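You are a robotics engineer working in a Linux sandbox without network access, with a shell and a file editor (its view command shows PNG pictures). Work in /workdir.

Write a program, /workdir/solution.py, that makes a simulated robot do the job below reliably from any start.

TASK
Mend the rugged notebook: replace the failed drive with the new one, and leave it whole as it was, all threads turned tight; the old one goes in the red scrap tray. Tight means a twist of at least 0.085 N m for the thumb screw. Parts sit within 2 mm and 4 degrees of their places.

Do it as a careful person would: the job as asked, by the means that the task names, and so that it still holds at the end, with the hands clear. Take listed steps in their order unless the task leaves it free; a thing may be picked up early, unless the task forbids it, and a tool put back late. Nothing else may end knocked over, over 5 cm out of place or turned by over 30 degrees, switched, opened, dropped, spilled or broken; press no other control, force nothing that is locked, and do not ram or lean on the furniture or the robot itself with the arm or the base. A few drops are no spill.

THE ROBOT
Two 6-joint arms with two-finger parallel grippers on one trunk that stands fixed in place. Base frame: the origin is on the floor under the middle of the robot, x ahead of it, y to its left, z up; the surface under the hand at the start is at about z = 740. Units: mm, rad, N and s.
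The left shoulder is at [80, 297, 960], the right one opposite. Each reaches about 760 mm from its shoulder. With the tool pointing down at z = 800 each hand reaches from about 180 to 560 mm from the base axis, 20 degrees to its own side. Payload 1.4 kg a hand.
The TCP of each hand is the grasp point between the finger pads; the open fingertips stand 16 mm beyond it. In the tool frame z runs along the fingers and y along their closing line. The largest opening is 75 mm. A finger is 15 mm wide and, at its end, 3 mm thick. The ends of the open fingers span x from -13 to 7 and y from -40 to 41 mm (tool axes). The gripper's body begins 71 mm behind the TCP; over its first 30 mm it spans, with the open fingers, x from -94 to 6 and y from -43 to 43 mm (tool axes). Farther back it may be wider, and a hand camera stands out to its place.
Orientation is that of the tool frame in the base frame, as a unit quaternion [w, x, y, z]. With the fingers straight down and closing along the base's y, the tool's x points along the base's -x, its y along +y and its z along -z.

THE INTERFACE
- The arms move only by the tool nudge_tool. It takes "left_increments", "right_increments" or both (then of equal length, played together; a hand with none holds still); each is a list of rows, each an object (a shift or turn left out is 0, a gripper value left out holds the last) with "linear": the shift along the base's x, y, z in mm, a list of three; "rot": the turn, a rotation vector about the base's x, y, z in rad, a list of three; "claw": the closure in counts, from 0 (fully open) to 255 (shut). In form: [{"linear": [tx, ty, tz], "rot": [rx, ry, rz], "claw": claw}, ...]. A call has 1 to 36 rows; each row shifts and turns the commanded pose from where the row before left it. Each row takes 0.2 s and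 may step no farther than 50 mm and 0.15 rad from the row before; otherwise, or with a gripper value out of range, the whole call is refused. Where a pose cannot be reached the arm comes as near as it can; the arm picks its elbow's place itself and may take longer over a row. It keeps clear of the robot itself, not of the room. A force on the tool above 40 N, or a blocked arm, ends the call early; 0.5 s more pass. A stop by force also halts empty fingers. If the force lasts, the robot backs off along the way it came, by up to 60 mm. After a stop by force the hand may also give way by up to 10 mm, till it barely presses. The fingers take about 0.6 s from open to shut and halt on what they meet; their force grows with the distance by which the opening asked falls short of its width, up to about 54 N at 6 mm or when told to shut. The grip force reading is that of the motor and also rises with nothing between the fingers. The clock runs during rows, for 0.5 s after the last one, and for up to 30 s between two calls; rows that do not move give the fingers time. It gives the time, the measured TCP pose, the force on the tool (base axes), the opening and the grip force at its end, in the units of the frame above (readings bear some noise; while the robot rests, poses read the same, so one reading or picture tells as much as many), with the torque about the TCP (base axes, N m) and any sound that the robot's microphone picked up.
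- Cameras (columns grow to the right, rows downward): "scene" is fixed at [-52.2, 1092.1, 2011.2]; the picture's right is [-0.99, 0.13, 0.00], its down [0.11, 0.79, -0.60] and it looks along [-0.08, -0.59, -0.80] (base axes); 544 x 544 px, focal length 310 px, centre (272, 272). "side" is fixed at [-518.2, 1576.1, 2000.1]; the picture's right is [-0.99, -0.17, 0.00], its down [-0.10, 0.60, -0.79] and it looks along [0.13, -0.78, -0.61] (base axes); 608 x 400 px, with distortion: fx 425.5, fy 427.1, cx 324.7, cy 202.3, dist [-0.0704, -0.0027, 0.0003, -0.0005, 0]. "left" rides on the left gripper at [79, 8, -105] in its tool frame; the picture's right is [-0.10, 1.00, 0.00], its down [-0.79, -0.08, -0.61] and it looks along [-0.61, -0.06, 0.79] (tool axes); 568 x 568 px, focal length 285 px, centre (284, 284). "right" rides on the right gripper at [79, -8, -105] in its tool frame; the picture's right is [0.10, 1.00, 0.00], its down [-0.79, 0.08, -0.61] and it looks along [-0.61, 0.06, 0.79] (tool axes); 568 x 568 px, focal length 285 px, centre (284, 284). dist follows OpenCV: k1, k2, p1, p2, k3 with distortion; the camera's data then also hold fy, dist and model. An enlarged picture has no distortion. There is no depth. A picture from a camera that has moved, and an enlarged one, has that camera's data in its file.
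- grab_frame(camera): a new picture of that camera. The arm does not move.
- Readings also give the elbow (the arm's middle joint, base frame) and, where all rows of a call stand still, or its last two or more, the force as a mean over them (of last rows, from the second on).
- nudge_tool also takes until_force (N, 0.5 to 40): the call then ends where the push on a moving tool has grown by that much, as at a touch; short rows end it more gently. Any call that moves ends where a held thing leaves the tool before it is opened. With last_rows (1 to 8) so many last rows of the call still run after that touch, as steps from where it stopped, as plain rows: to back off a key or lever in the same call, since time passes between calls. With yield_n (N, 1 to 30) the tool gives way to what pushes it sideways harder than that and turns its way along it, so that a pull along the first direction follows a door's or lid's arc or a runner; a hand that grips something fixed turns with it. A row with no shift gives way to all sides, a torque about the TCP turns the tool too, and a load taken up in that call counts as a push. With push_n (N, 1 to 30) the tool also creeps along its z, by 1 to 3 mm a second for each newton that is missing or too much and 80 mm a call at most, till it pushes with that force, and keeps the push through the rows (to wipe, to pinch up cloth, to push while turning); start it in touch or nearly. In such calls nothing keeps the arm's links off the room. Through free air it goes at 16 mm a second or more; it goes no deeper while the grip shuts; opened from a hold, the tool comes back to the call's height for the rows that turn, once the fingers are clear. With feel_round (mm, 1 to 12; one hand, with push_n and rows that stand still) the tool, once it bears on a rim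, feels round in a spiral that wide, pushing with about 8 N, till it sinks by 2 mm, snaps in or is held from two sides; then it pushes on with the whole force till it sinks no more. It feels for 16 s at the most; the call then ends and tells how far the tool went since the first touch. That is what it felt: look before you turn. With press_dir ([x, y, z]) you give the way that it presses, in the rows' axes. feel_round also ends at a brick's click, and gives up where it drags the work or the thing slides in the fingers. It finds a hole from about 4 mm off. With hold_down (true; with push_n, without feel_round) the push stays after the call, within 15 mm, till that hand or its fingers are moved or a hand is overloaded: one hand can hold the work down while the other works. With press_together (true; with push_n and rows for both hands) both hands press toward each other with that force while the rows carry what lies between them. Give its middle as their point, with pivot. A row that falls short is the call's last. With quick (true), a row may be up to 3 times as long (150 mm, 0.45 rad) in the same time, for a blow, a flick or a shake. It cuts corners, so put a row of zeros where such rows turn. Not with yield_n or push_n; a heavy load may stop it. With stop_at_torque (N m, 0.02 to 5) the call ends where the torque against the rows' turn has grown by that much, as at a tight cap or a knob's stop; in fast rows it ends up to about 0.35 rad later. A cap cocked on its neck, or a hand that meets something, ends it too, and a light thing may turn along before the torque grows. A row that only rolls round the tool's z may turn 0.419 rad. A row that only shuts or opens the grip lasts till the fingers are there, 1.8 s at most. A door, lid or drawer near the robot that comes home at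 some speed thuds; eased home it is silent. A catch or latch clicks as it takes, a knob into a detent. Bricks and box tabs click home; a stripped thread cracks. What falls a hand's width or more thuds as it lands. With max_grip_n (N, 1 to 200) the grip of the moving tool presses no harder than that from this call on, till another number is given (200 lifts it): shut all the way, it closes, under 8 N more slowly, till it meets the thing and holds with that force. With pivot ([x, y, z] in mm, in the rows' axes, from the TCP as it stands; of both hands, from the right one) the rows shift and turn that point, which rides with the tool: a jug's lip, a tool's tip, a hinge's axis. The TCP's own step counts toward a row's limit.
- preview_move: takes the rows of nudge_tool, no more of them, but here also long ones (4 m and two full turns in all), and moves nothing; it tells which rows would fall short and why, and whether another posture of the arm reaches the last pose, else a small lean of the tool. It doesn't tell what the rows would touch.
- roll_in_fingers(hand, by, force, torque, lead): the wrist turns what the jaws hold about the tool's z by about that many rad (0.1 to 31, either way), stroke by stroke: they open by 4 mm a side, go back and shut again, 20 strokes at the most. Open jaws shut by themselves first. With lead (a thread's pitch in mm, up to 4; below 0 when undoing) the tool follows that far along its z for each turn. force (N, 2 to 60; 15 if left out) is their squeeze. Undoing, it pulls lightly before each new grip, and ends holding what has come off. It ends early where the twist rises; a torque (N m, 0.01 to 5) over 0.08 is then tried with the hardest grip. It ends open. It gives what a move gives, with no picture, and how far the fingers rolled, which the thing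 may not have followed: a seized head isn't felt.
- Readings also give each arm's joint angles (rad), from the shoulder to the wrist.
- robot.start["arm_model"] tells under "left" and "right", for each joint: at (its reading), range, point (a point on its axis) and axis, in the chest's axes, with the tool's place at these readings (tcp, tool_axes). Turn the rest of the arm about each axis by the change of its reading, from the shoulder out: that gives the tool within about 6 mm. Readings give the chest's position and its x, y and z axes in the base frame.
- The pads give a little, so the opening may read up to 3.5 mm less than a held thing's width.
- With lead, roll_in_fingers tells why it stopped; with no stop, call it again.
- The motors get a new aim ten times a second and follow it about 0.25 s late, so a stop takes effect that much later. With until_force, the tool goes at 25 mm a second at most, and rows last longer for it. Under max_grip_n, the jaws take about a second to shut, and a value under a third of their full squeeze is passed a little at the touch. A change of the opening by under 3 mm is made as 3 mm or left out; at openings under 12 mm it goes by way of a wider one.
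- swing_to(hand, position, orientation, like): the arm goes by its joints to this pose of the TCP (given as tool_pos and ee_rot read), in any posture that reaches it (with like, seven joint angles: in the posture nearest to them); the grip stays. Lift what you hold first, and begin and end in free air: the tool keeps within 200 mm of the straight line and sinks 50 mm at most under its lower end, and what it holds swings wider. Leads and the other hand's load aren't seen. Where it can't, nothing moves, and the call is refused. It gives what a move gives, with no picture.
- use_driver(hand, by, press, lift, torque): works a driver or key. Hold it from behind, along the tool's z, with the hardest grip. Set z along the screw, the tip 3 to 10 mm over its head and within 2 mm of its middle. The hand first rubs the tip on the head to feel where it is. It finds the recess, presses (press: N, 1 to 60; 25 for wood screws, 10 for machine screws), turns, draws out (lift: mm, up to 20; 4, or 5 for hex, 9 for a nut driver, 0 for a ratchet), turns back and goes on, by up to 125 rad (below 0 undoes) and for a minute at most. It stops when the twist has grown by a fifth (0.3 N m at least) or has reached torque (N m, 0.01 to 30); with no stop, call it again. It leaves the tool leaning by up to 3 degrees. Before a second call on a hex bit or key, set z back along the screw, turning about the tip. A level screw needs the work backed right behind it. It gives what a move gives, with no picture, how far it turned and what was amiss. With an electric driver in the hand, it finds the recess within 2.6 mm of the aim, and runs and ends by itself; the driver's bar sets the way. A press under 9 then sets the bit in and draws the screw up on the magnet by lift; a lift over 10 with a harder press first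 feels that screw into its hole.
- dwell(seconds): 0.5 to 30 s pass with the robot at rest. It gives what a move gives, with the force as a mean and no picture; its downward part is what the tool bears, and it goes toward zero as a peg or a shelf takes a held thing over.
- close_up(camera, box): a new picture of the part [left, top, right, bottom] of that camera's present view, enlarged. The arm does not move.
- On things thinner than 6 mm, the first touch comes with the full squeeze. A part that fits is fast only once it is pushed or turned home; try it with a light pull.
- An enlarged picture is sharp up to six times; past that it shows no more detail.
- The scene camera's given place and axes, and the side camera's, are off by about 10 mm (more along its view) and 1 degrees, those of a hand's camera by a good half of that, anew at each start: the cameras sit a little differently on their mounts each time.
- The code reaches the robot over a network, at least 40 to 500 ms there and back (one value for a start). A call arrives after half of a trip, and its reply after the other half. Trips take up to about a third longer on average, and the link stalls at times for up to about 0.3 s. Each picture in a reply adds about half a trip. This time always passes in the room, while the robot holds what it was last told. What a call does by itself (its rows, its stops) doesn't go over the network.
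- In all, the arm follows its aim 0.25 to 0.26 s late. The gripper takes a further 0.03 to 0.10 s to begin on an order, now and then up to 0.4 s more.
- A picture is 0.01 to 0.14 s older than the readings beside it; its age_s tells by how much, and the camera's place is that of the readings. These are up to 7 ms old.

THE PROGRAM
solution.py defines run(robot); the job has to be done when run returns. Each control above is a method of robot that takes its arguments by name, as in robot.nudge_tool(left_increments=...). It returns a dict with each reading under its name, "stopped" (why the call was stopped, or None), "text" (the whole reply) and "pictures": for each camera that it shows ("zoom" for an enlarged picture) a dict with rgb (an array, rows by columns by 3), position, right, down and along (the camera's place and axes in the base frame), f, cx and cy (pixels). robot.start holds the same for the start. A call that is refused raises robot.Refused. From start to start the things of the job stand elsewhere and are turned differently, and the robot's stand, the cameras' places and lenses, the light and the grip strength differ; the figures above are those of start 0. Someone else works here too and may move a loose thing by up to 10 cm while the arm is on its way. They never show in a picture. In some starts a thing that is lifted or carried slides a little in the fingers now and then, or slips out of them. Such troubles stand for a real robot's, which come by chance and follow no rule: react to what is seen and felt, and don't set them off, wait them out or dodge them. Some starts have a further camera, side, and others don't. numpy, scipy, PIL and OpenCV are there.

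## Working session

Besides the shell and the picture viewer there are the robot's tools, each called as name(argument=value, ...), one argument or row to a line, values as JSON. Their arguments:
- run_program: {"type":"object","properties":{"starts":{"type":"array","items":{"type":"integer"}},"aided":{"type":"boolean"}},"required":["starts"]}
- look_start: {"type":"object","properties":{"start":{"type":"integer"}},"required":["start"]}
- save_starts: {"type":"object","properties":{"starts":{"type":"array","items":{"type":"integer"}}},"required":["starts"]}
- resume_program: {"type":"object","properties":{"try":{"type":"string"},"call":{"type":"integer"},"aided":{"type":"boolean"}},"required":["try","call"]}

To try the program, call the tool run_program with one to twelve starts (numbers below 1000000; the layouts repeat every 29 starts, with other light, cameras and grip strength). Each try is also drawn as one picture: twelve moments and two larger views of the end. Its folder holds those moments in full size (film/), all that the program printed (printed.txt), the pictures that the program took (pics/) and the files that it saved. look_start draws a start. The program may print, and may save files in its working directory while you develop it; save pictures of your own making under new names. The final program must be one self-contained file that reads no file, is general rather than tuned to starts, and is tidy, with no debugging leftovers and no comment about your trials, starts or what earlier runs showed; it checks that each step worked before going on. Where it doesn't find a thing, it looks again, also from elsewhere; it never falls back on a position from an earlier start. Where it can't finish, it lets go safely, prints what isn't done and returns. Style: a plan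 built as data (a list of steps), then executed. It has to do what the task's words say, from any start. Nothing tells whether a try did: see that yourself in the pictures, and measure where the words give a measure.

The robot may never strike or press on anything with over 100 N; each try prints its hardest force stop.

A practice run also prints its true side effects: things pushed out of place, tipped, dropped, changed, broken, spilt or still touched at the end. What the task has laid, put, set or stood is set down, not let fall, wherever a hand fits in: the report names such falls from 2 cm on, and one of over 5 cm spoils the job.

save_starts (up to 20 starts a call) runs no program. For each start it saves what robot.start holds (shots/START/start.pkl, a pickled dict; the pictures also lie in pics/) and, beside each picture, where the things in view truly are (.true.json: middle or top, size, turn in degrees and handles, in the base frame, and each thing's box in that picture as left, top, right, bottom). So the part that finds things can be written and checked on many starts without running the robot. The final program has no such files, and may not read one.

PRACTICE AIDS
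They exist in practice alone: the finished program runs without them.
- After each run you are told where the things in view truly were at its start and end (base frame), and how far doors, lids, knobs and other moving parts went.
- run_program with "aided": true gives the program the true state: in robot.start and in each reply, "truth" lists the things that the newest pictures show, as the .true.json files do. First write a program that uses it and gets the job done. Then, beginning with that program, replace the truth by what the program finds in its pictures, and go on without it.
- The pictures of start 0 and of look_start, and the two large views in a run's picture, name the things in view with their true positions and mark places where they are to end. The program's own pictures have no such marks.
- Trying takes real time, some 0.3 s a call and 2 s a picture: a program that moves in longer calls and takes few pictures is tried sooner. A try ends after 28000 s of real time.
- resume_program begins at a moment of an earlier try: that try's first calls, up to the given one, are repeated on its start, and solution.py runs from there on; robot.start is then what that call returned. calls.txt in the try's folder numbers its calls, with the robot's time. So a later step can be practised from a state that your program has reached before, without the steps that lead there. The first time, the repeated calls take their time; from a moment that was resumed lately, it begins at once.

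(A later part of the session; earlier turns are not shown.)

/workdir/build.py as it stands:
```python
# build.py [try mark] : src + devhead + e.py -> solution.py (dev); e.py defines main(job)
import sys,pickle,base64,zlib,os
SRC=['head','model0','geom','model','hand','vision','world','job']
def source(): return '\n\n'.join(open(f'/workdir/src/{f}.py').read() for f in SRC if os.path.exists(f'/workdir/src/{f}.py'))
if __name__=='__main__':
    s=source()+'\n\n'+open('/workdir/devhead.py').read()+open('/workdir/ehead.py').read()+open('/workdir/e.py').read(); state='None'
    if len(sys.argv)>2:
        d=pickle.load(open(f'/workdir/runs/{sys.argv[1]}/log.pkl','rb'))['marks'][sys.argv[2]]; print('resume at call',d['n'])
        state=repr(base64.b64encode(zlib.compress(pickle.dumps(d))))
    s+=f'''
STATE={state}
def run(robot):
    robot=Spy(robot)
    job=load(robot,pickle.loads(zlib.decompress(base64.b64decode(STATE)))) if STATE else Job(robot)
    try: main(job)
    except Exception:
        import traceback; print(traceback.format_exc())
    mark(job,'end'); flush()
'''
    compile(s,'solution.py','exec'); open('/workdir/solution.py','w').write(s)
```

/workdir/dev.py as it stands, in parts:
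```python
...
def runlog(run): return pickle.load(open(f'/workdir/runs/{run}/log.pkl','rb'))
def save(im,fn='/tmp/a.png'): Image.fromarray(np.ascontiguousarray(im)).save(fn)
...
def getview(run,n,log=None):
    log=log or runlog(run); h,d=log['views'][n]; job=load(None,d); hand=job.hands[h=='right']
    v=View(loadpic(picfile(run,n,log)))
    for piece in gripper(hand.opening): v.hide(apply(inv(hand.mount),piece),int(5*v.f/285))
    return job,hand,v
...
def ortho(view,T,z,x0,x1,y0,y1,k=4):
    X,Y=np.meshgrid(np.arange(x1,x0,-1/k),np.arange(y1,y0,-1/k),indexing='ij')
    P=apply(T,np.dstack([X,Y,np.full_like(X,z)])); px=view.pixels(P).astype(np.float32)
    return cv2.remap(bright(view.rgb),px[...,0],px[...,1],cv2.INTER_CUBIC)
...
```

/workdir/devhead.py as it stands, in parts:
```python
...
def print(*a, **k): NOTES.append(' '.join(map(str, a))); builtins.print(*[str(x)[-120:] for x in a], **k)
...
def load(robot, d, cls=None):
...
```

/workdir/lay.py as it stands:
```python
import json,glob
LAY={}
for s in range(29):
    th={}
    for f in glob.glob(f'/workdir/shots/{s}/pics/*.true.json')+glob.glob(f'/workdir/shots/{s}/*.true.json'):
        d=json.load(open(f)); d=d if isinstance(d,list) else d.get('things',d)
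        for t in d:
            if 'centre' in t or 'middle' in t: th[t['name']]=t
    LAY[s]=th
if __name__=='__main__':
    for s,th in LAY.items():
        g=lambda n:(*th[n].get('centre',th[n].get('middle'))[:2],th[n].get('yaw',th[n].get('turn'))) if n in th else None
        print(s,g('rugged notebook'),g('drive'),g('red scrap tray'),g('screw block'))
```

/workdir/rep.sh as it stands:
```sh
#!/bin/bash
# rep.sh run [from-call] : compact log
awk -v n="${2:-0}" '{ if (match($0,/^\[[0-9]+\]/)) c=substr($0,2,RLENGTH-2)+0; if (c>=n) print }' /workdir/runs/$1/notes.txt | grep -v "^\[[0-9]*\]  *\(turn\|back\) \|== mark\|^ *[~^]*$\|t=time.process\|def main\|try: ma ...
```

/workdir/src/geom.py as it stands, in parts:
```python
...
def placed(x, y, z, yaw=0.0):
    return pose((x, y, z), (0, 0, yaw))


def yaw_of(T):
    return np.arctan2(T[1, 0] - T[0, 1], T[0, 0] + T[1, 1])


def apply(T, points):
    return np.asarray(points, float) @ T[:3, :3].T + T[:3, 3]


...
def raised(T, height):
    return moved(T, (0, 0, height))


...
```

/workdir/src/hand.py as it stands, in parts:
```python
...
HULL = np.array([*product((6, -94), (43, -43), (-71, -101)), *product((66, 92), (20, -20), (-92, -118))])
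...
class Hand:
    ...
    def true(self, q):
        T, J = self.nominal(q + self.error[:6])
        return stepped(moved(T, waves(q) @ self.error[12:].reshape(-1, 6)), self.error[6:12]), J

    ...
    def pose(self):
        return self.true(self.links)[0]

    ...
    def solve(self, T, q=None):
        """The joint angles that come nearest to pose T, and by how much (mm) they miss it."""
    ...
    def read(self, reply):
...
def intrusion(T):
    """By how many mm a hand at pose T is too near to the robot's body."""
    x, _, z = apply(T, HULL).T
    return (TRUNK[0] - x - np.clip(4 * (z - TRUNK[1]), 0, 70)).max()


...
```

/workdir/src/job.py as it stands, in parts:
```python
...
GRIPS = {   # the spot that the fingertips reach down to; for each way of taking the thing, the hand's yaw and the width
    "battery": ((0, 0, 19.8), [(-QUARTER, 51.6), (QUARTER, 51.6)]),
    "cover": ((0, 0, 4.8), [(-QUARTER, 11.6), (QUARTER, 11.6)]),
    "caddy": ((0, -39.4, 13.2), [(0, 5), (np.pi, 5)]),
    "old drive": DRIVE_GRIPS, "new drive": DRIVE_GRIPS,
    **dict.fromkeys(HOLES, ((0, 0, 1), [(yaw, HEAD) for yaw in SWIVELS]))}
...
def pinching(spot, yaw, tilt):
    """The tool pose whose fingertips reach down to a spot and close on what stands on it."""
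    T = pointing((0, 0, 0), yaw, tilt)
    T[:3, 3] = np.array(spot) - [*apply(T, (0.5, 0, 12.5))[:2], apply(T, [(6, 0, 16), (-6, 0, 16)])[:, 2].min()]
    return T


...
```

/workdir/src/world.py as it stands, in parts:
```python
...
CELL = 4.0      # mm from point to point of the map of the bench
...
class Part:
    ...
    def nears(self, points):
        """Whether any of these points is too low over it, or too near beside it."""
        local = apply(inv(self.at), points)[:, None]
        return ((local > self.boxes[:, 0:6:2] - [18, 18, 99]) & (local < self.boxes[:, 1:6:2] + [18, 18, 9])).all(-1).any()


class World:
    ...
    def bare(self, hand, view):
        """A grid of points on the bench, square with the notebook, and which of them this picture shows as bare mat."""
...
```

View /workdir/runs/041_start13/film.png

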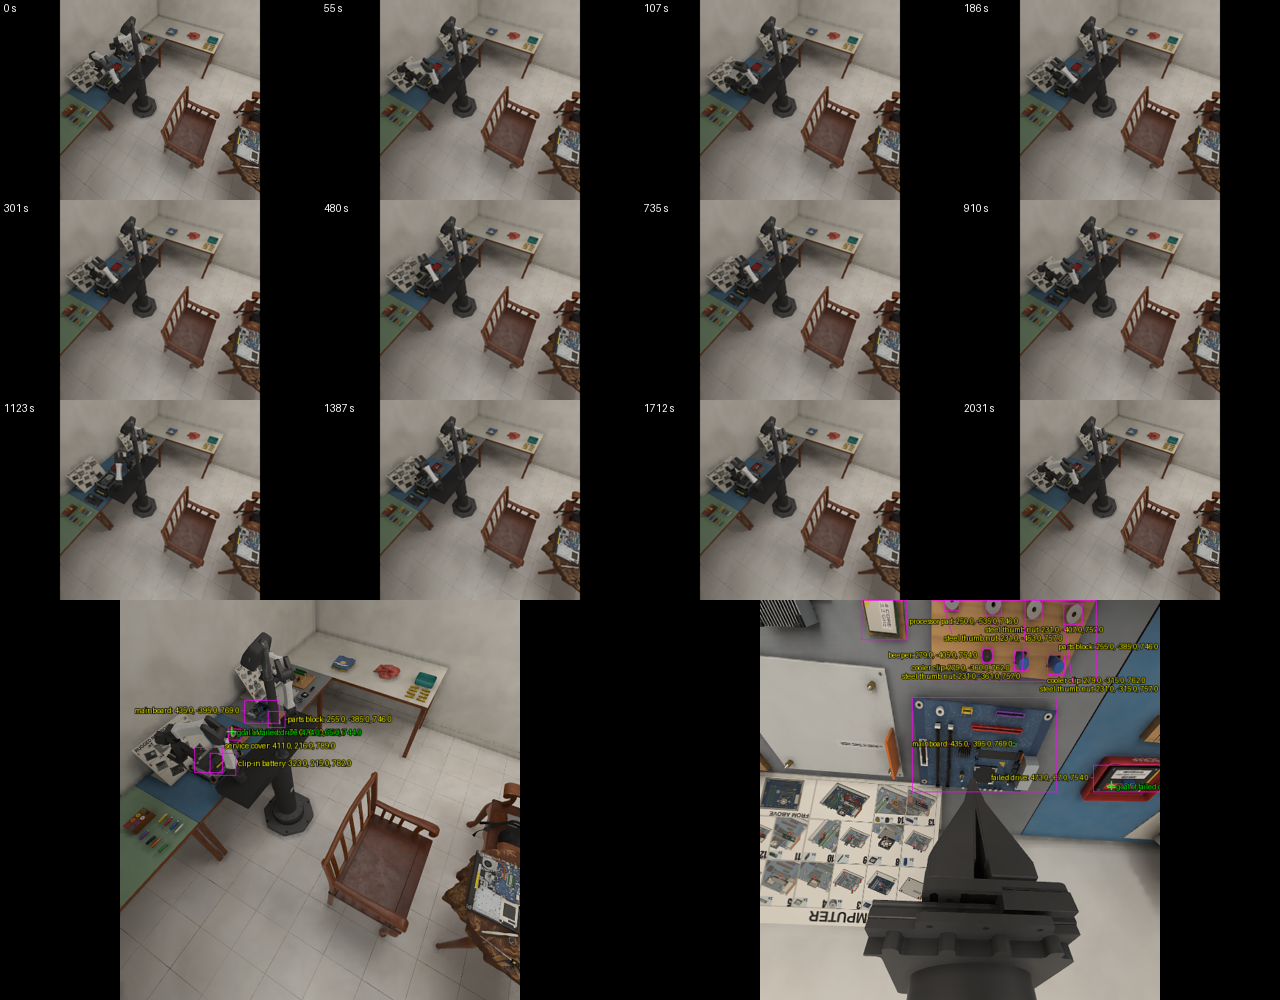

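```bash
cd /workdir && cat > /tmp/b.py <<'E'
exec(open('/workdir/dev.py').read())
ims=[]
for run,ns in (('041_start20',(442,444)),('041_start0',(485,487))):
    log=runlog(run)
    for n in ns:
        job,hand,v=getview(run,n,log)
        pts,b=job.bare(hand,v)
        o=ortho(v,job.notebook.at,0,-300,200,-500,0,k=0.8)
        m=b.T[::-1,::-1]  # x rows
        cells=np.arange(-600.0,600.0,CELL)[::-1]
        m=m[(cells<=200)&(cells>-300)][:,(cells<=0)&(cells>-500)]
        m=cv2.resize(m*255,o.shape[1::-1],interpolation=cv2.INTER_NEAREST)
        ims.append(np.vstack([o,np.dstack([m]*3)]))
save(np.hstack(ims))
E
python /tmp/b.py; python lay.py | head -40
```

```text
0 (535.0, 215.0, -90.0) (396.0, -91.0, -44.0) (639.0, -67.0, -78.0) (510.0, -50.0, -90.0)
1 (435.0, 165.0, -90.0) (290.0, -130.0, -110.0) (548.0, -148.0, -107.0) (410.0, -100.0, -90.0)
2 (485.0, 115.0, -90.0) (334.0, -162.0, -56.0) (559.0, -190.0, -90.0) (460.0, -150.0, -90.0)
3 (485.0, 165.0, -90.0) (346.0, -85.0, -114.0) (561.0, -163.0, -86.0) (460.0, -100.0, -90.0)
4 (535.0, 215.0, -90.0) (376.0, -40.0, 77.0) None (510.0, -50.0, -90.0)
5 (435.0, 165.0, -90.0) (295.0, -132.0, 125.0) (585.0, -131.0, -91.0) (410.0, -100.0, -90.0)
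6 (435.0, 165.0, -90.0) (299.0, -145.0, 43.0) (515.0, -141.0, -90.0) (410.0, -100.0, -90.0)
7 (435.0, 165.0, -90.0) (293.0, -140.0, -137.0) (523.0, -141.0, -91.0) (410.0, -100.0, -90.0)
8 (435.0, 165.0, -90.0) (288.0, -136.0, -50.0) (505.0, -156.0, -87.0) (410.0, -100.0, -90.0)
9 (485.0, 115.0, -90.0) (347.0, -133.0, -144.0) (563.0, -167.0, -93.0) (460.0, -150.0, -90.0)
10 (435.0, 165.0, -90.0) (294.0, -178.0, 24.0) (564.0, -108.0, -93.0) (410.0, -100.0, -90.0)
11 (485.0, 215.0, -90.0) (354.0, -87.0, 37.0) (578.0, -58.0, -100.0) (460.0, -50.0, -90.0)
12 None (347.0, -211.0, -155.0) (567.0, -201.0, -76.0) (460.0, -150.0, -90.0)
13 (385.0, 215.0, -90.0) (237.0, -125.0, 110.0) (474.0, -65.0, -86.0) (360.0, -50.0, -90.0)
14 (435.0, 165.0, -90.0) (293.0, -130.0, 171.0) (568.0, -120.0, -101.0) (410.0, -100.0, -90.0)
15 (485.0, 215.0, -90.0) (348.0, -54.0, -130.0) (577.0, -106.0, -86.0) (460.0, -50.0, -90.0)
16 (485.0, 115.0, -90.0) (377.0, -146.0, -95.0) (599.0, -180.0, -88.0) (460.0, -150.0, -90.0)
17 (535.0, 215.0, -90.0) (395.0, -127.0, -45.0) None (510.0, -50.0, -90.0)
18 (435.0, 165.0, -90.0) (301.0, -136.0, 11.0) (516.0, -148.0, -93.0) (410.0, -100.0, -90.0)
19 (485.0, 115.0, -90.0) (329.0, -221.0, 6.0) (560.0, -173.0, -89.0) (460.0, -150.0, -90.0)
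20 (485.0, 115.0, -90.0) (352.0, -198.0, 106.0) None (460.0, -150.0, -90.0)
21 (485.0, 115.0, -90.0) (326.0, -132.0, 58.0) None (460.0, -150.0, -90.0)
22 (435.0, 165.0, -90.0) (302.0, -78.0, -25.0) (560.0, -120.0, -93.0) (410.0, -100.0, -90.0)
23 (435.0, 165.0, -90.0) (306.0, -73.0, 133.0) (567.0, -141.0, -89.0) (410.0, -100.0, -90.0)
24 (485.0, 115.0, -90.0) (364.0, -168.0, 123.0) (565.0, -175.0, -96.0) (460.0, -150.0, -90.0)
25 (485.0, 115.0, -90.0) (360.0, -158.0, -99.0) (565.0, -200.0, -98.0) (460.0, -150.0, -90.0)
26 (435.0, 165.0, -90.0) (326.0, -104.0, -100.0) (546.0, -146.0, -84.0) (410.0, -100.0, -90.0)
27 (435.0, 165.0, -90.0) (297.0, -69.0, 143.0) (509.0, -157.0, -84.0) (410.0, -100.0, -90.0)
28 None (352.0, -206.0, 27.0) (561.0, -150.0, -97.0) (460.0, -150.0, -90.0)
```

View /tmp/a.png

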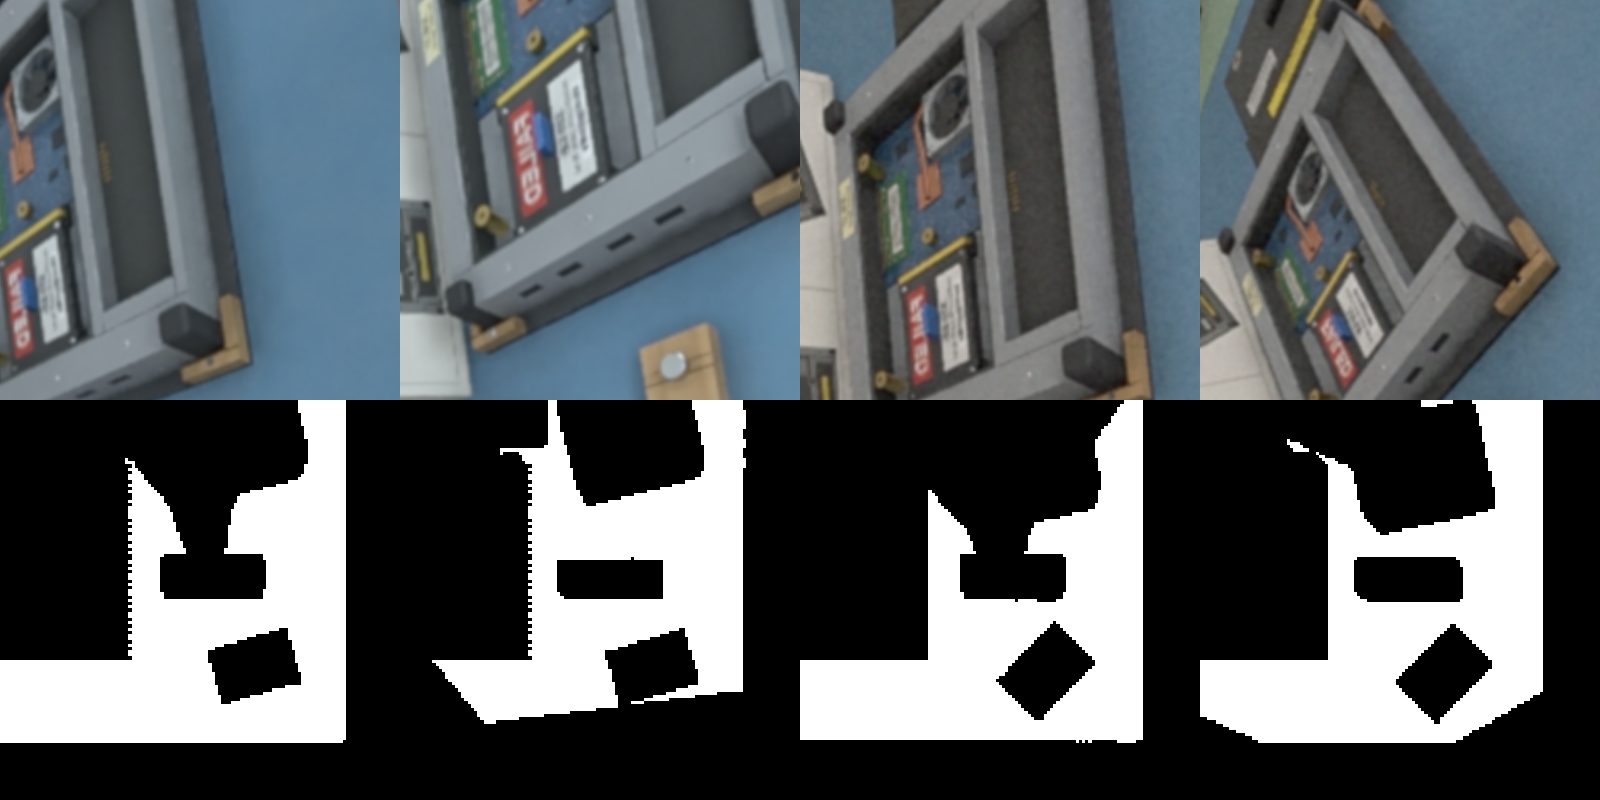

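```bash
cd /workdir && cat > /tmp/b.py <<'E'
exec(open('/workdir/dev.py').read())
def why(job,hand,T):
    near=[p.name for p in job.parts.values() if (p.base or p is job.bench) and p.nears(apply(T,HULL))]
    q,m=hand.solve(T); q2,m2=hand.solve(raised(T,65))
    return f'near {near} intr {intrusion(T):.0f} {intrusion(raised(T,65)):.0f} miss {m:.2f} elbow {q[2]:.2f} up {m2:.1f} q {q}'
log=runlog('041_start4'); job=load(None,log['marks']['6']); P=job.parts['cover']; print(P.at[:3,3], job.left.error[:18])
spot,ways=GRIPS['cover']
for yaw,w in ways+[(0,63)]:
    for t in (0,.25,.45): print(yaw,t,why(job,job.left,P.at@pinching(spot,yaw,t)))
log=runlog('041_start0'); job=load(None,log['marks']['12']); P=job.parts['old drive']; tray=job.parts['tray']; print(tray.at[:3,3],yaw_of(tray.at))
spot,ways=GRIPS['old drive']
for yaw,w in ways:
    for t in (0.25,.45,.55,.65,.72,.8,.87): print('tray',yaw,t,why(job,job.right,tray.at@placed(0,0,4)@pinching(spot,yaw,t)))
for yaw,w in ways:
    for t in (0,0.25,.45): print('nb',yaw,t,why(job,job.left,P.at@pinching(spot,yaw,t)))
E
python /tmp/b.py
```

```text
[567.14 214.69 782.34] [ 0.01  0.    0.01 -0.05  0.02 -0.    0.19 -0.04 -2.28 -0.   -0.   -0.   -2.63  1.01  2.63 -0.   -0.01 -0.  ]
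-1.5707963267948966 0 near [] intr -386 -407 miss 0.38 elbow 0.48 up 10.9 q [ 0.25  1.28  0.48  1.43  1.55 -1.32]
-1.5707963267948966 0.25 near [] intr -377 -408 miss 0.00 elbow 0.67 up 4.6 q [ 0.16  1.18  0.67  1.31  1.31 -1.4 ]
-1.5707963267948966 0.45 near [] intr -353 -408 miss 0.00 elbow 0.74 up 3.2 q [ 0.09  1.15  0.74  1.26  1.11 -1.47]
1.5707963267948966 0 near [] intr -387 -408 miss 0.00 elbow 0.71 up 12.1 q [0.07 1.17 0.71 1.3  1.55 1.65]
1.5707963267948966 0.25 near [] intr -376 -408 miss 0.00 elbow 0.56 up 20.8 q [0.16 1.23 0.56 1.44 1.8  1.74]
1.5707963267948966 0.45 near [] intr -352 -408 miss 6.07 elbow 0.48 up 29.9 q [0.23 1.28 0.48 1.51 1.99 1.81]
0 0 near [] intr -360 -360 miss 23.02 elbow 0.48 up 40.2 q [0.15 1.28 0.48 1.34 1.55 0.16]
0 0.25 near [] intr -302 -330 miss 0.00 elbow 0.87 up 0.0 q [0.16 1.09 0.87 1.   1.59 0.16]
0 0.45 near [] intr -253 -312 miss 0.01 elbow 1.32 up 0.0 q [0.17 0.87 1.32 0.57 1.63 0.16]
[633.62 -66.73 739.99] -2.9293725291372303
tray -1.5707963267948966 0.25 near [] intr -398 -461 miss 449.63 elbow 0.48 up 473.4 q [-0.07  2.03  0.48  1.51  0.06  2.03]
tray -1.5707963267948966 0.45 near [] intr -414 -465 miss 441.01 elbow 0.48 up 463.1 q [-0.06  2.03  0.48  1.51  0.09  2.03]
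tray -1.5707963267948966 0.55 near [] intr -416 -468 miss 438.84 elbow 0.48 up 459.8 q [-0.06  2.03  0.48  1.51  0.12  2.03]
tray -1.5707963267948966 0.65 near [] intr -417 -457 miss 439.51 elbow 0.48 up 460.1 q [-0.07  2.03  0.48  1.51  0.19  2.03]
tray -1.5707963267948966 0.72 near [] intr -418 -453 miss 435.75 elbow 0.48 up 458.2 q [-0.06  2.03  0.48  1.51  0.17  2.03]
tray -1.5707963267948966 0.8 near [] intr -419 -453 miss 437.21 elbow 0.48 up 459.3 q [-0.06  2.03  0.48  1.51  0.22  2.03]
tray -1.5707963267948966 0.87 near [] intr -420 -454 miss 431.79 elbow 0.48 up 455.3 q [-0.04  2.03  0.48  1.51  0.19  2.03]
tray 1.5707963267948966 0.25 near [] intr -400 -469 miss 59.26 elbow 0.48 up 65.5 q [0.39 1.35 0.48 1.09 1.8  1.78]
tray 1.5707963267948966 0.45 near [] intr -394 -464 miss 66.06 elbow 0.48 up 72.0 q [0.44 1.36 0.48 1.1  1.99 1.79]
tray 1.5707963267948966 0.55 near ['notebook'] intr -392 -420 miss 69.95 elbow 0.48 up 75.6 q [0.47 1.36 0.48 1.11 2.08 1.8 ]
tray 1.5707963267948966 0.65 near ['notebook'] intr -390 -399 miss 74.12 elbow 0.48 up 79.3 q [0.49 1.37 0.48 1.11 2.18 1.8 ]
tray 1.5707963267948966 0.72 near ['notebook'] intr -389 -399 miss 77.19 elbow 0.48 up 82.0 q [0.51 1.38 0.48 1.11 2.24 1.8 ]
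tray 1.5707963267948966 0.8 near ['notebook'] intr -388 -395 miss 80.80 elbow 0.48 up 85.1 q [0.53 1.39 0.48 1.11 2.31 1.8 ]
tray 1.5707963267948966 0.87 near ['notebook'] intr -387 -395 miss 84.03 elbow 0.48 up 87.9 q [0.54 1.4  0.48 1.1  2.38 1.8 ]
tray 0 0.25 near [] intr -377 -439 miss 248.97 elbow 0.48 up 253.3 q [0.13 1.38 0.48 1.27 1.33 2.03]
tray 0 0.45 near [] intr -449 -461 miss 261.94 elbow 0.48 up 265.4 q [0.14 1.37 0.48 1.32 1.41 2.03]
tray 0 0.55 near [] intr -472 -472 miss 269.26 elbow 0.48 up 272.5 q [0.15 1.37 0.48 1.34 1.45 2.03]
tray 0 0.65 near [] intr -484 -484 miss 279.42 elbow 0.48 up 280.2 q [0.14 1.36 0.48 1.51 1.4  2.03]
tray 0 0.72 near [] intr -493 -493 miss 284.64 elbow 0.48 up 285.9 q [0.15 1.36 0.48 1.51 1.44 2.03]
tray 0 0.8 near [] intr -501 -503 miss 290.90 elbow 0.48 up 292.6 q [0.16 1.36 0.48 1.51 1.48 2.03]
tray 0 0.87 near [] intr -504 -511 miss 296.62 elbow 0.48 up 298.7 q [0.17 1.36 0.48 1.51 1.52 2.03]
tray 3.141592653589793 0.25 near [] intr -331 -395 miss 43.14 elbow 0.48 up 49.2 q [0.39 1.36 0.48 0.84 1.6  0.21]
tray 3.141592653589793 0.45 near [] intr -307 -377 miss 11.39 elbow 0.48 up 17.3 q [0.4  1.36 0.48 0.76 1.64 0.21]
tray 3.141592653589793 0.55 near [] intr -300 -333 miss 0.00 elbow 0.64 up 1.4 q [0.4  1.29 0.64 0.62 1.66 0.21]
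tray 3.141592653589793 0.65 near [] intr -295 -310 miss 0.00 elbow 0.97 up 0.0 q [0.41 1.15 0.97 0.34 1.68 0.2 ]
tray 3.141592653589793 0.72 near [] intr -292 -299 miss 0.00 elbow 1.12 up 0.0 q [0.41 1.09 1.12 0.17 1.69 0.2 ]
tray 3.141592653589793 0.8 near ['left screw'] intr -290 -290 miss 0.00 elbow 1.27 up 0.0 q [ 0.42  1.04  1.27 -0.01  1.71  0.19]
tray 3.141592653589793 0.87 near ['block', 'left screw'] intr -288 -288 miss 0.00 elbow 1.37 up 0.0 q [ 0.42  1.02  1.37 -0.15  1.72  0.18]
nb -1.5707963267948966 0 near [] intr -325 -395 miss 4.68 elbow 0.48 up 28.7 q [ 0.36  1.32  0.48  1.32  1.55 -1.25]
nb -1.5707963267948966 0.25 near [] intr -325 -395 miss 0.00 elbow 0.72 up 1.7 q [ 0.28  1.19  0.72  1.16  1.31 -1.32]
nb -1.5707963267948966 0.45 near [] intr -325 -395 miss 0.01 elbow 0.88 up 0.0 q [ 0.21  1.11  0.88  1.05  1.11 -1.37]
nb 1.5707963267948966 0 near [] intr -325 -395 miss 0.01 elbow 0.83 up 0.0 q [0.2  1.14 0.83 1.16 1.56 1.73]
nb 1.5707963267948966 0.25 near [] intr -325 -395 miss 0.00 elbow 0.54 up 8.0 q [0.28 1.28 0.54 1.39 1.8  1.82]
nb 1.5707963267948966 0.45 near [] intr -325 -395 miss 14.77 elbow 0.48 up 22.0 q [0.35 1.31 0.48 1.51 1.98 1.93]
nb 0 0 near [] intr -346 -346 miss 22.39 elbow 0.48 up 30.7 q [0.26 1.32 0.48 1.25 1.55 0.23]
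nb 0 0.25 near [] intr -253 -317 miss 0.00 elbow 0.91 up 0.0 q [0.28 1.09 0.91 0.89 1.62 0.24]
nb 0 0.45 near [] intr -229 -299 miss 0.00 elbow 1.35 up 0.0 q [0.3  0.88 1.35 0.47 1.68 0.24]
nb 3.141592653589793 0 near [] intr -273 -343 miss 140.12 elbow 0.91 up 140.2 q [ 0.53  1.12  0.91  1.17  1.77 -2.03]
nb 3.141592653589793 0.25 near [] intr -367 -367 miss 180.71 elbow 0.48 up 151.8 q [ 0.5   1.47  0.48  1.51  1.69 -2.03]
nb 3.141592653589793 0.45 near [] intr -389 -389 miss 162.67 elbow 0.48 up 168.0 q [ 0.45  1.33  0.48  1.51  1.52 -2.03]
```

```bash
cd /workdir && cat > /tmp/b.py <<'E'
exec(open('/workdir/dev.py').read())
ims=[]
for run,ns in (('041_start20',(442,444)),('041_start0',(485,487))):
    log=runlog(run)
    for n in ns:
        job,hand,v=getview(run,n,log)
        pts,b=job.bare(hand,v)
        o=ortho(v,inv(hand.pose@hand.mount)@job.notebook.at,0,-300,200,-500,0,k=0.8)
        m=b.T[::-1,::-1]  # x rows
        cells=np.arange(-600.0,600.0,CELL)[::-1]
        m=m[(cells<=200)&(cells>-300)][:,(cells<=0)&(cells>-500)]
        m=cv2.resize(m*255,o.shape[1::-1],interpolation=cv2.INTER_NEAREST)
        ims.append(np.vstack([o,np.dstack([m]*3)]))
save(np.hstack(ims))
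E
python /tmp/b.py; cat lay.py; ls shots/17 shots/17/pics
```

```text
import json,glob
LAY={}
for s in range(29):
    th={}
    for f in glob.glob(f'/workdir/shots/{s}/pics/*.true.json')+glob.glob(f'/workdir/shots/{s}/*.true.json'):
        d=json.load(open(f)); d=d if isinstance(d,list) else d.get('things',d)
        for t in d:
            if 'centre' in t or 'middle' in t: th[t['name']]=t
    LAY[s]=th
if __name__=='__main__':
    for s,th in LAY.items():
        g=lambda n:(*th[n].get('centre',th[n].get('middle'))[:2],th[n].get('yaw',th[n].get('turn'))) if n in th else None
        print(s,g('rugged notebook'),g('drive'),g('red scrap tray'),g('screw block'))
shots/17:
pics
start.pkl

shots/17/pics:
000_left.json
000_left.png
000_left.true.json
000_right.json
000_right.png
000_right.true.json
000_scene.json
000_scene.png
000_scene.true.json
000_side.json
000_side.png
000_side.true.json
```

View /tmp/a.png

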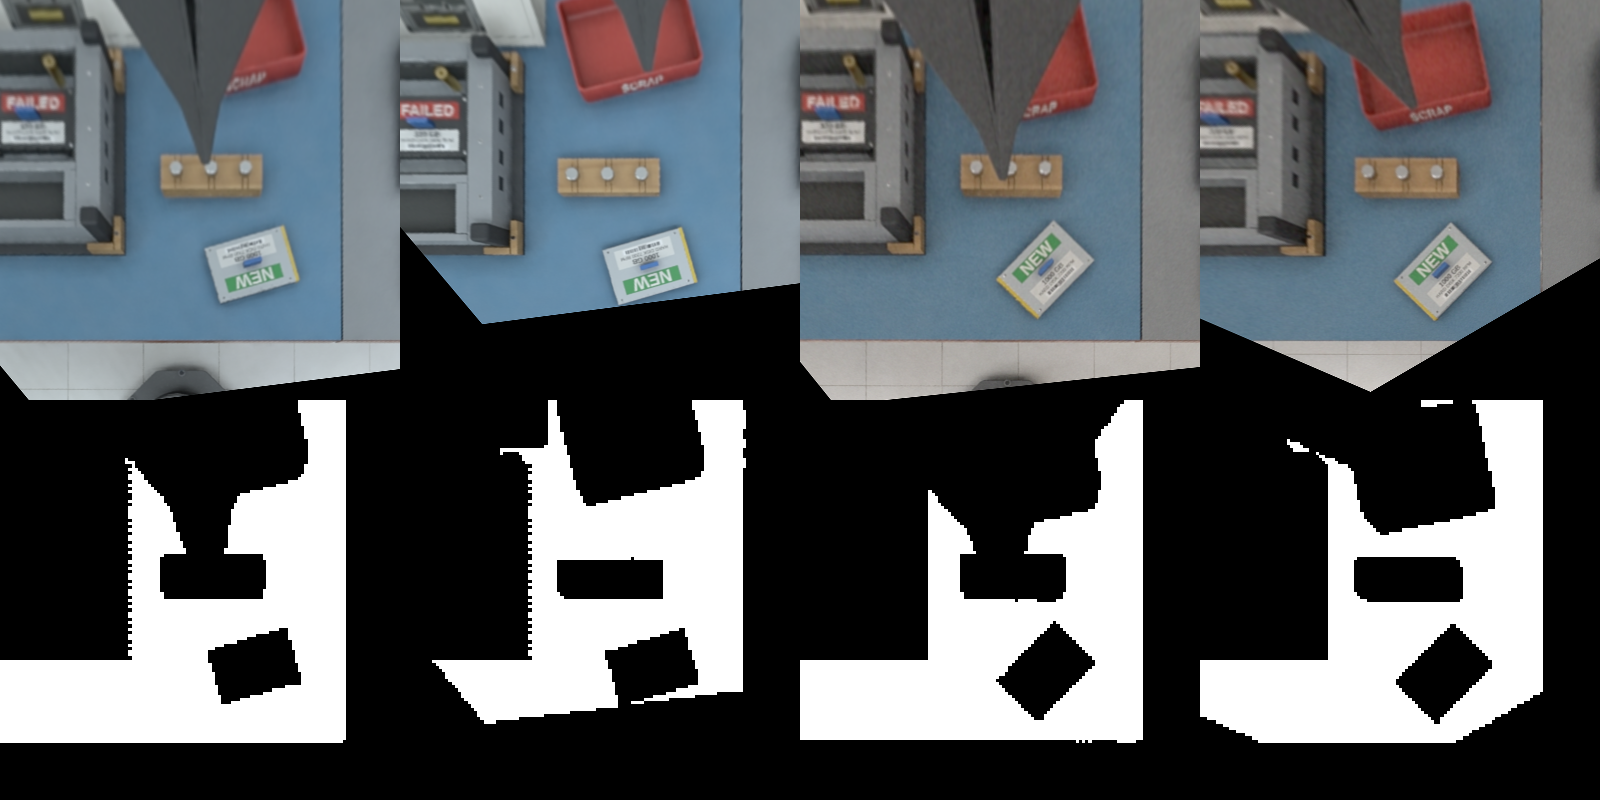

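```bash
cd /workdir && grep -h "red scrap tray" runs/*start17/printed.txt 2>/dev/null | head -2; python - <<'E'
import json,glob
for s in (17,20,21,4):
    for f in glob.glob(f'/workdir/shots/{s}/pics/*.true.json'):
        d=json.load(open(f)); d=d if isinstance(d,list) else d.get('things',d)
        for t in d:
            if 'tray' in t['name']: print(s,{k:v for k,v in t.items() if k!='box'})
E
cat > /tmp/b.py <<'E'
exec(open('/workdir/dev.py').read())
def why(job,hand,T):
    near=[p.name for p in job.parts.values() if (p.base or p is job.bench) and p.nears(apply(T,HULL))]
    q,m=hand.solve(T); q2,m2=hand.solve(raised(T,65))
    return f'near {near} intr {intrusion(T):.0f} {intrusion(raised(T,65)):.0f} miss {m:.2f} elbow {q[2]:.2f} up {m2:.1f} q {q}'
log=runlog('041_start0'); job=load(None,log['marks']['12']); P=job.parts['old drive']; tray=job.parts['tray']
spot,ways=GRIPS['old drive']
for xy in ((-175,-200),(-175,-120)):
  T=job.notebook.at@placed(*xy,0)
  for t in (.55,.65,.72): print('R',t,why(job,job.right,T@pinching(spot,0,t)))
  for t in (.25,.35): print('L',t,why(job,job.left,T@pinching(spot,0,t)))
E
python /tmp/b.py; ./rep.sh 041_start13 420 | head -40
```

```text
17 {'name': 'red scrap tray', 'top': [668.0, -93.0, 744.0], 'size': [140.0, 100.0], 'yaw': -88.0}
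17 {'name': 'red scrap tray', 'top': [668.0, -93.0, 744.0], 'size': [140.0, 100.0], 'yaw': -88.0}
17 {'name': 'red scrap tray', 'top': [668.0, -93.0, 744.0], 'size': [140.0, 100.0], 'yaw': -88.0}
17 {'name': 'red scrap tray', 'top': [668.0, -93.0, 744.0], 'size': [140.0, 100.0], 'yaw': -88.0}
20 {'name': 'red scrap tray', 'top': [624.0, -175.0, 744.0], 'size': [140.0, 100.0], 'yaw': -76.0}
20 {'name': 'red scrap tray', 'top': [624.0, -175.0, 744.0], 'size': [140.0, 100.0], 'yaw': -76.0}
20 {'name': 'red scrap tray', 'top': [624.0, -175.0, 744.0], 'size': [140.0, 100.0], 'yaw': -76.0}
20 {'name': 'red scrap tray', 'top': [624.0, -175.0, 744.0], 'size': [140.0, 100.0], 'yaw': -76.0}
21 {'name': 'red scrap tray', 'top': [575.0, -196.0, 744.0], 'size': [140.0, 100.0], 'yaw': -107.0}
21 {'name': 'red scrap tray', 'top': [575.0, -196.0, 744.0], 'size': [140.0, 100.0], 'yaw': -107.0}
21 {'name': 'red scrap tray', 'top': [575.0, -196.0, 744.0], 'size': [140.0, 100.0], 'yaw': -107.0}
21 {'name': 'red scrap tray', 'top': [575.0, -196.0, 744.0], 'size': [140.0, 100.0], 'yaw': -107.0}
4 {'name': 'red scrap tray', 'top': [732.0, -58.0, 744.0], 'size': [140.0, 100.0], 'yaw': -87.0}
4 {'name': 'red scrap tray', 'top': [732.0, -58.0, 744.0], 'size': [140.0, 100.0], 'yaw': -87.0}
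4 {'name': 'red scrap tray', 'top': [732.0, -58.0, 744.0], 'size': [140.0, 100.0], 'yaw': -87.0}
4 {'name': 'red scrap tray', 'top': [732.0, -58.0, 744.0], 'size': [140.0, 100.0], 'yaw': -87.0}
R 0.55 near [] intr -21 -41 miss 0.00 elbow 1.89 up 0.0 q [0.93 0.65 1.89 0.21 1.99 0.9 ]
R 0.65 near [] intr -15 -31 miss 0.00 elbow 1.97 up 0.0 q [0.96 0.63 1.97 0.09 2.08 0.9 ]
R 0.72 near [] intr -12 -12 miss 0.00 elbow 2.02 up 0.0 q [0.99 0.62 2.02 0.01 2.14 0.9 ]
L 0.25 near [] intr -46 -116 miss 0.00 elbow 1.72 up 0.0 q [0.76 0.72 1.72 0.51 1.71 0.71]
L 0.35 near [] intr -36 -106 miss 0.00 elbow 1.82 up 0.0 q [0.79 0.67 1.82 0.39 1.79 0.73]
R 0.55 near [] intr -21 -41 miss 0.00 elbow 1.49 up 0.0 q [1.03 0.85 1.49 0.45 2.02 1.  ]
R 0.65 near [] intr -15 -31 miss 0.00 elbow 1.57 up 0.0 q [1.07 0.83 1.57 0.35 2.11 1.01]
R 0.72 near [] intr -12 -12 miss 0.00 elbow 1.62 up 0.0 q [1.09 0.82 1.62 0.27 2.18 1.01]
L 0.25 near [] intr -46 -116 miss 0.00 elbow 1.99 up 0.0 q [0.6  0.57 1.99 0.36 1.69 0.55]
L 0.35 near [] intr -36 -106 miss 0.00 elbow 2.09 up 0.0 q [0.63 0.52 2.09 0.23 1.75 0.57]
[423] look old drive:0.89 new drive:0.93 tray:0.61 block:0.96 left screw:0.31 right screw:0.64 inner screw:0.78
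[423]   without old drive:0.89 new drive:0.93 tray:0.61 block:0.96 right screw:0.64 inner screw:0.78
[423] #### done 13 put the failed drive in the tray cpu 12.47 time 1046.80 [(steel caddy, [411, 565, 754], -90, 0), (cover, [336, 551, 746], 0, 0), (drive, [237, -125, 750], 110, 0), (battery, [330, 437, 754], 0, 0), (S, [360, -89
[423] route new drive left 22 0.45 notebook [ 26. -60.  21.] 0.00
[425] look new drive:0.93
[427] look new drive:0.92
[428]   align 0.79 [ 0.51  0.23 -2.13  0.02 -0.64  0.11]
[429] EXTRA left hand out of reach, approached as far as the arm can:row 5 (row 5: the arm would meet the robots body; short by 5 mm and 0 rad)
the left hand has fallen short
[433] route new drive left 22 0.45 notebook [ 26. -60.  21.] 0.00
[435] look new drive:0.92
[437] look new drive:0.90
[439]   align 0.90 [ 0.71  0.05 -2.12  0.43 -0.44 -0.01]
[440] EXTRA left hand out of reach, approached as far as the arm can:row 5 (row 5: the arm would meet the robots body; short by 6 mm and 0 rad)
the left hand has fallen short
[444] route new drive left 22 0.45 notebook [ 26. -60.  21.] 0.00
[446] look new drive:0.91
[448] look new drive:0.90
[451]   align 0.74 [ 0.53 -0.33 -1.54 -0.03 -0.39  0.01]
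[452] look new drive:0.93
[452]   align 0.54 [ 0.35 -0.17 -1.46 -0.01 -0.36  0.01]
[453] EXTRA left hand out of reach, approached as far as the arm can:row 5 (row 5: the arm would meet the robots body; short by 7 mm and 0 rad)
the left hand has fallen short
[457] route new drive left 22 0.45 notebook [ 26. -60.  21.] 0.00
[459] look new drive:0.92
[461] look new drive:0.91
[461]   align 0.83 [ 0.14 -0.42 -2.72 -0.36  0.07 -0.27]
[462] EXTRA left hand out of reach, approached as far as the arm can:row 6 (row 6: the arm would meet the robots body; short by 5 mm and 0 rad)
the left hand has fallen short
[466] route new drive left 22 0.45 notebook [ 26. -60.  21.] 0.00
[468] look new drive:0.91
[470] look new drive:0.91
[470]   align 0.65 [ 0.36 -0.52 -0.64 -0.06  0.07 -0.04]
[471] EXTRA left hand out of reach, approached as far as the arm can:row 4 (row 4: the arm would meet the robots body; short by 3 mm and 0 rad)
[471]    short [-0.9   1.6  13.52] [-1.   0.4  0.9]
[472]    short [-1.43  2.71 13.48] [-1.8   3.54  0.86]
[473] EXTRA left hand out of reach, approached as far as the arm can:row 3 (row 3: the arm would meet the robots body; short by 4 mm and 0 rad)
[473]   at grip [ 0.19 -0.32  6.69  0.15 -0.05  0.41] [-0.5  0.8  1.1]
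[475]   shut 21.00 [ 0.12 -0.15  7.03  0.27 -0.01  0.72]
[476] look new drive:0.90
```

```bash
cd /workdir && grep -l preview runs/*/calls.txt | head; for r in $(grep -l preview runs/*/calls.txt | head -3); do d=$(dirname $r); echo $d; grep -i "preview\|would\|posture" $d/printed.txt | head -12 | cut -c1-400; done
```

```text
runs/025_start1/calls.txt
runs/026_start1/calls.txt
runs/032_start13/calls.txt
runs/025_start1
runs/026_start1
left hand would fall short: row 1, 2, 3, 4, 5, 6, 7, 8, 9, 10, 11, 12, 13, 14, 15, 16 (row 1: the arm would meet the robot's body; short by 38.0 mm and 0.0 rad; no clear posture reaches the last pose from here; it does with the tool turned by [-0.227, 0.122, -0.052] rad about the base axes)
left hand would fall short: row 1, 2, 3, 4, 5, 6, 7, 8, 9, 10, 11, 12, 13, 14, 15, 16 (row 1: the arm would meet the robot's body; short by 61.0 mm and 0.052 rad; no clear posture reaches the last pose from here; it does with the tool turned by [-0.07, 0.209, -0.14] rad about the base axes)
runs/032_start13
right hand would fall short: row 1, 2, 3, 4, 5, 6, 7, 8, 9, 10, 11, 12, 13, 14, 15, 16, 17, 18, 19, 20, 21, 22 (row 1: joint 6 at its end (1 is at the shoulder); short by 6.0 mm and 0.035 rad; no clear posture reaches the last pose from here)
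```

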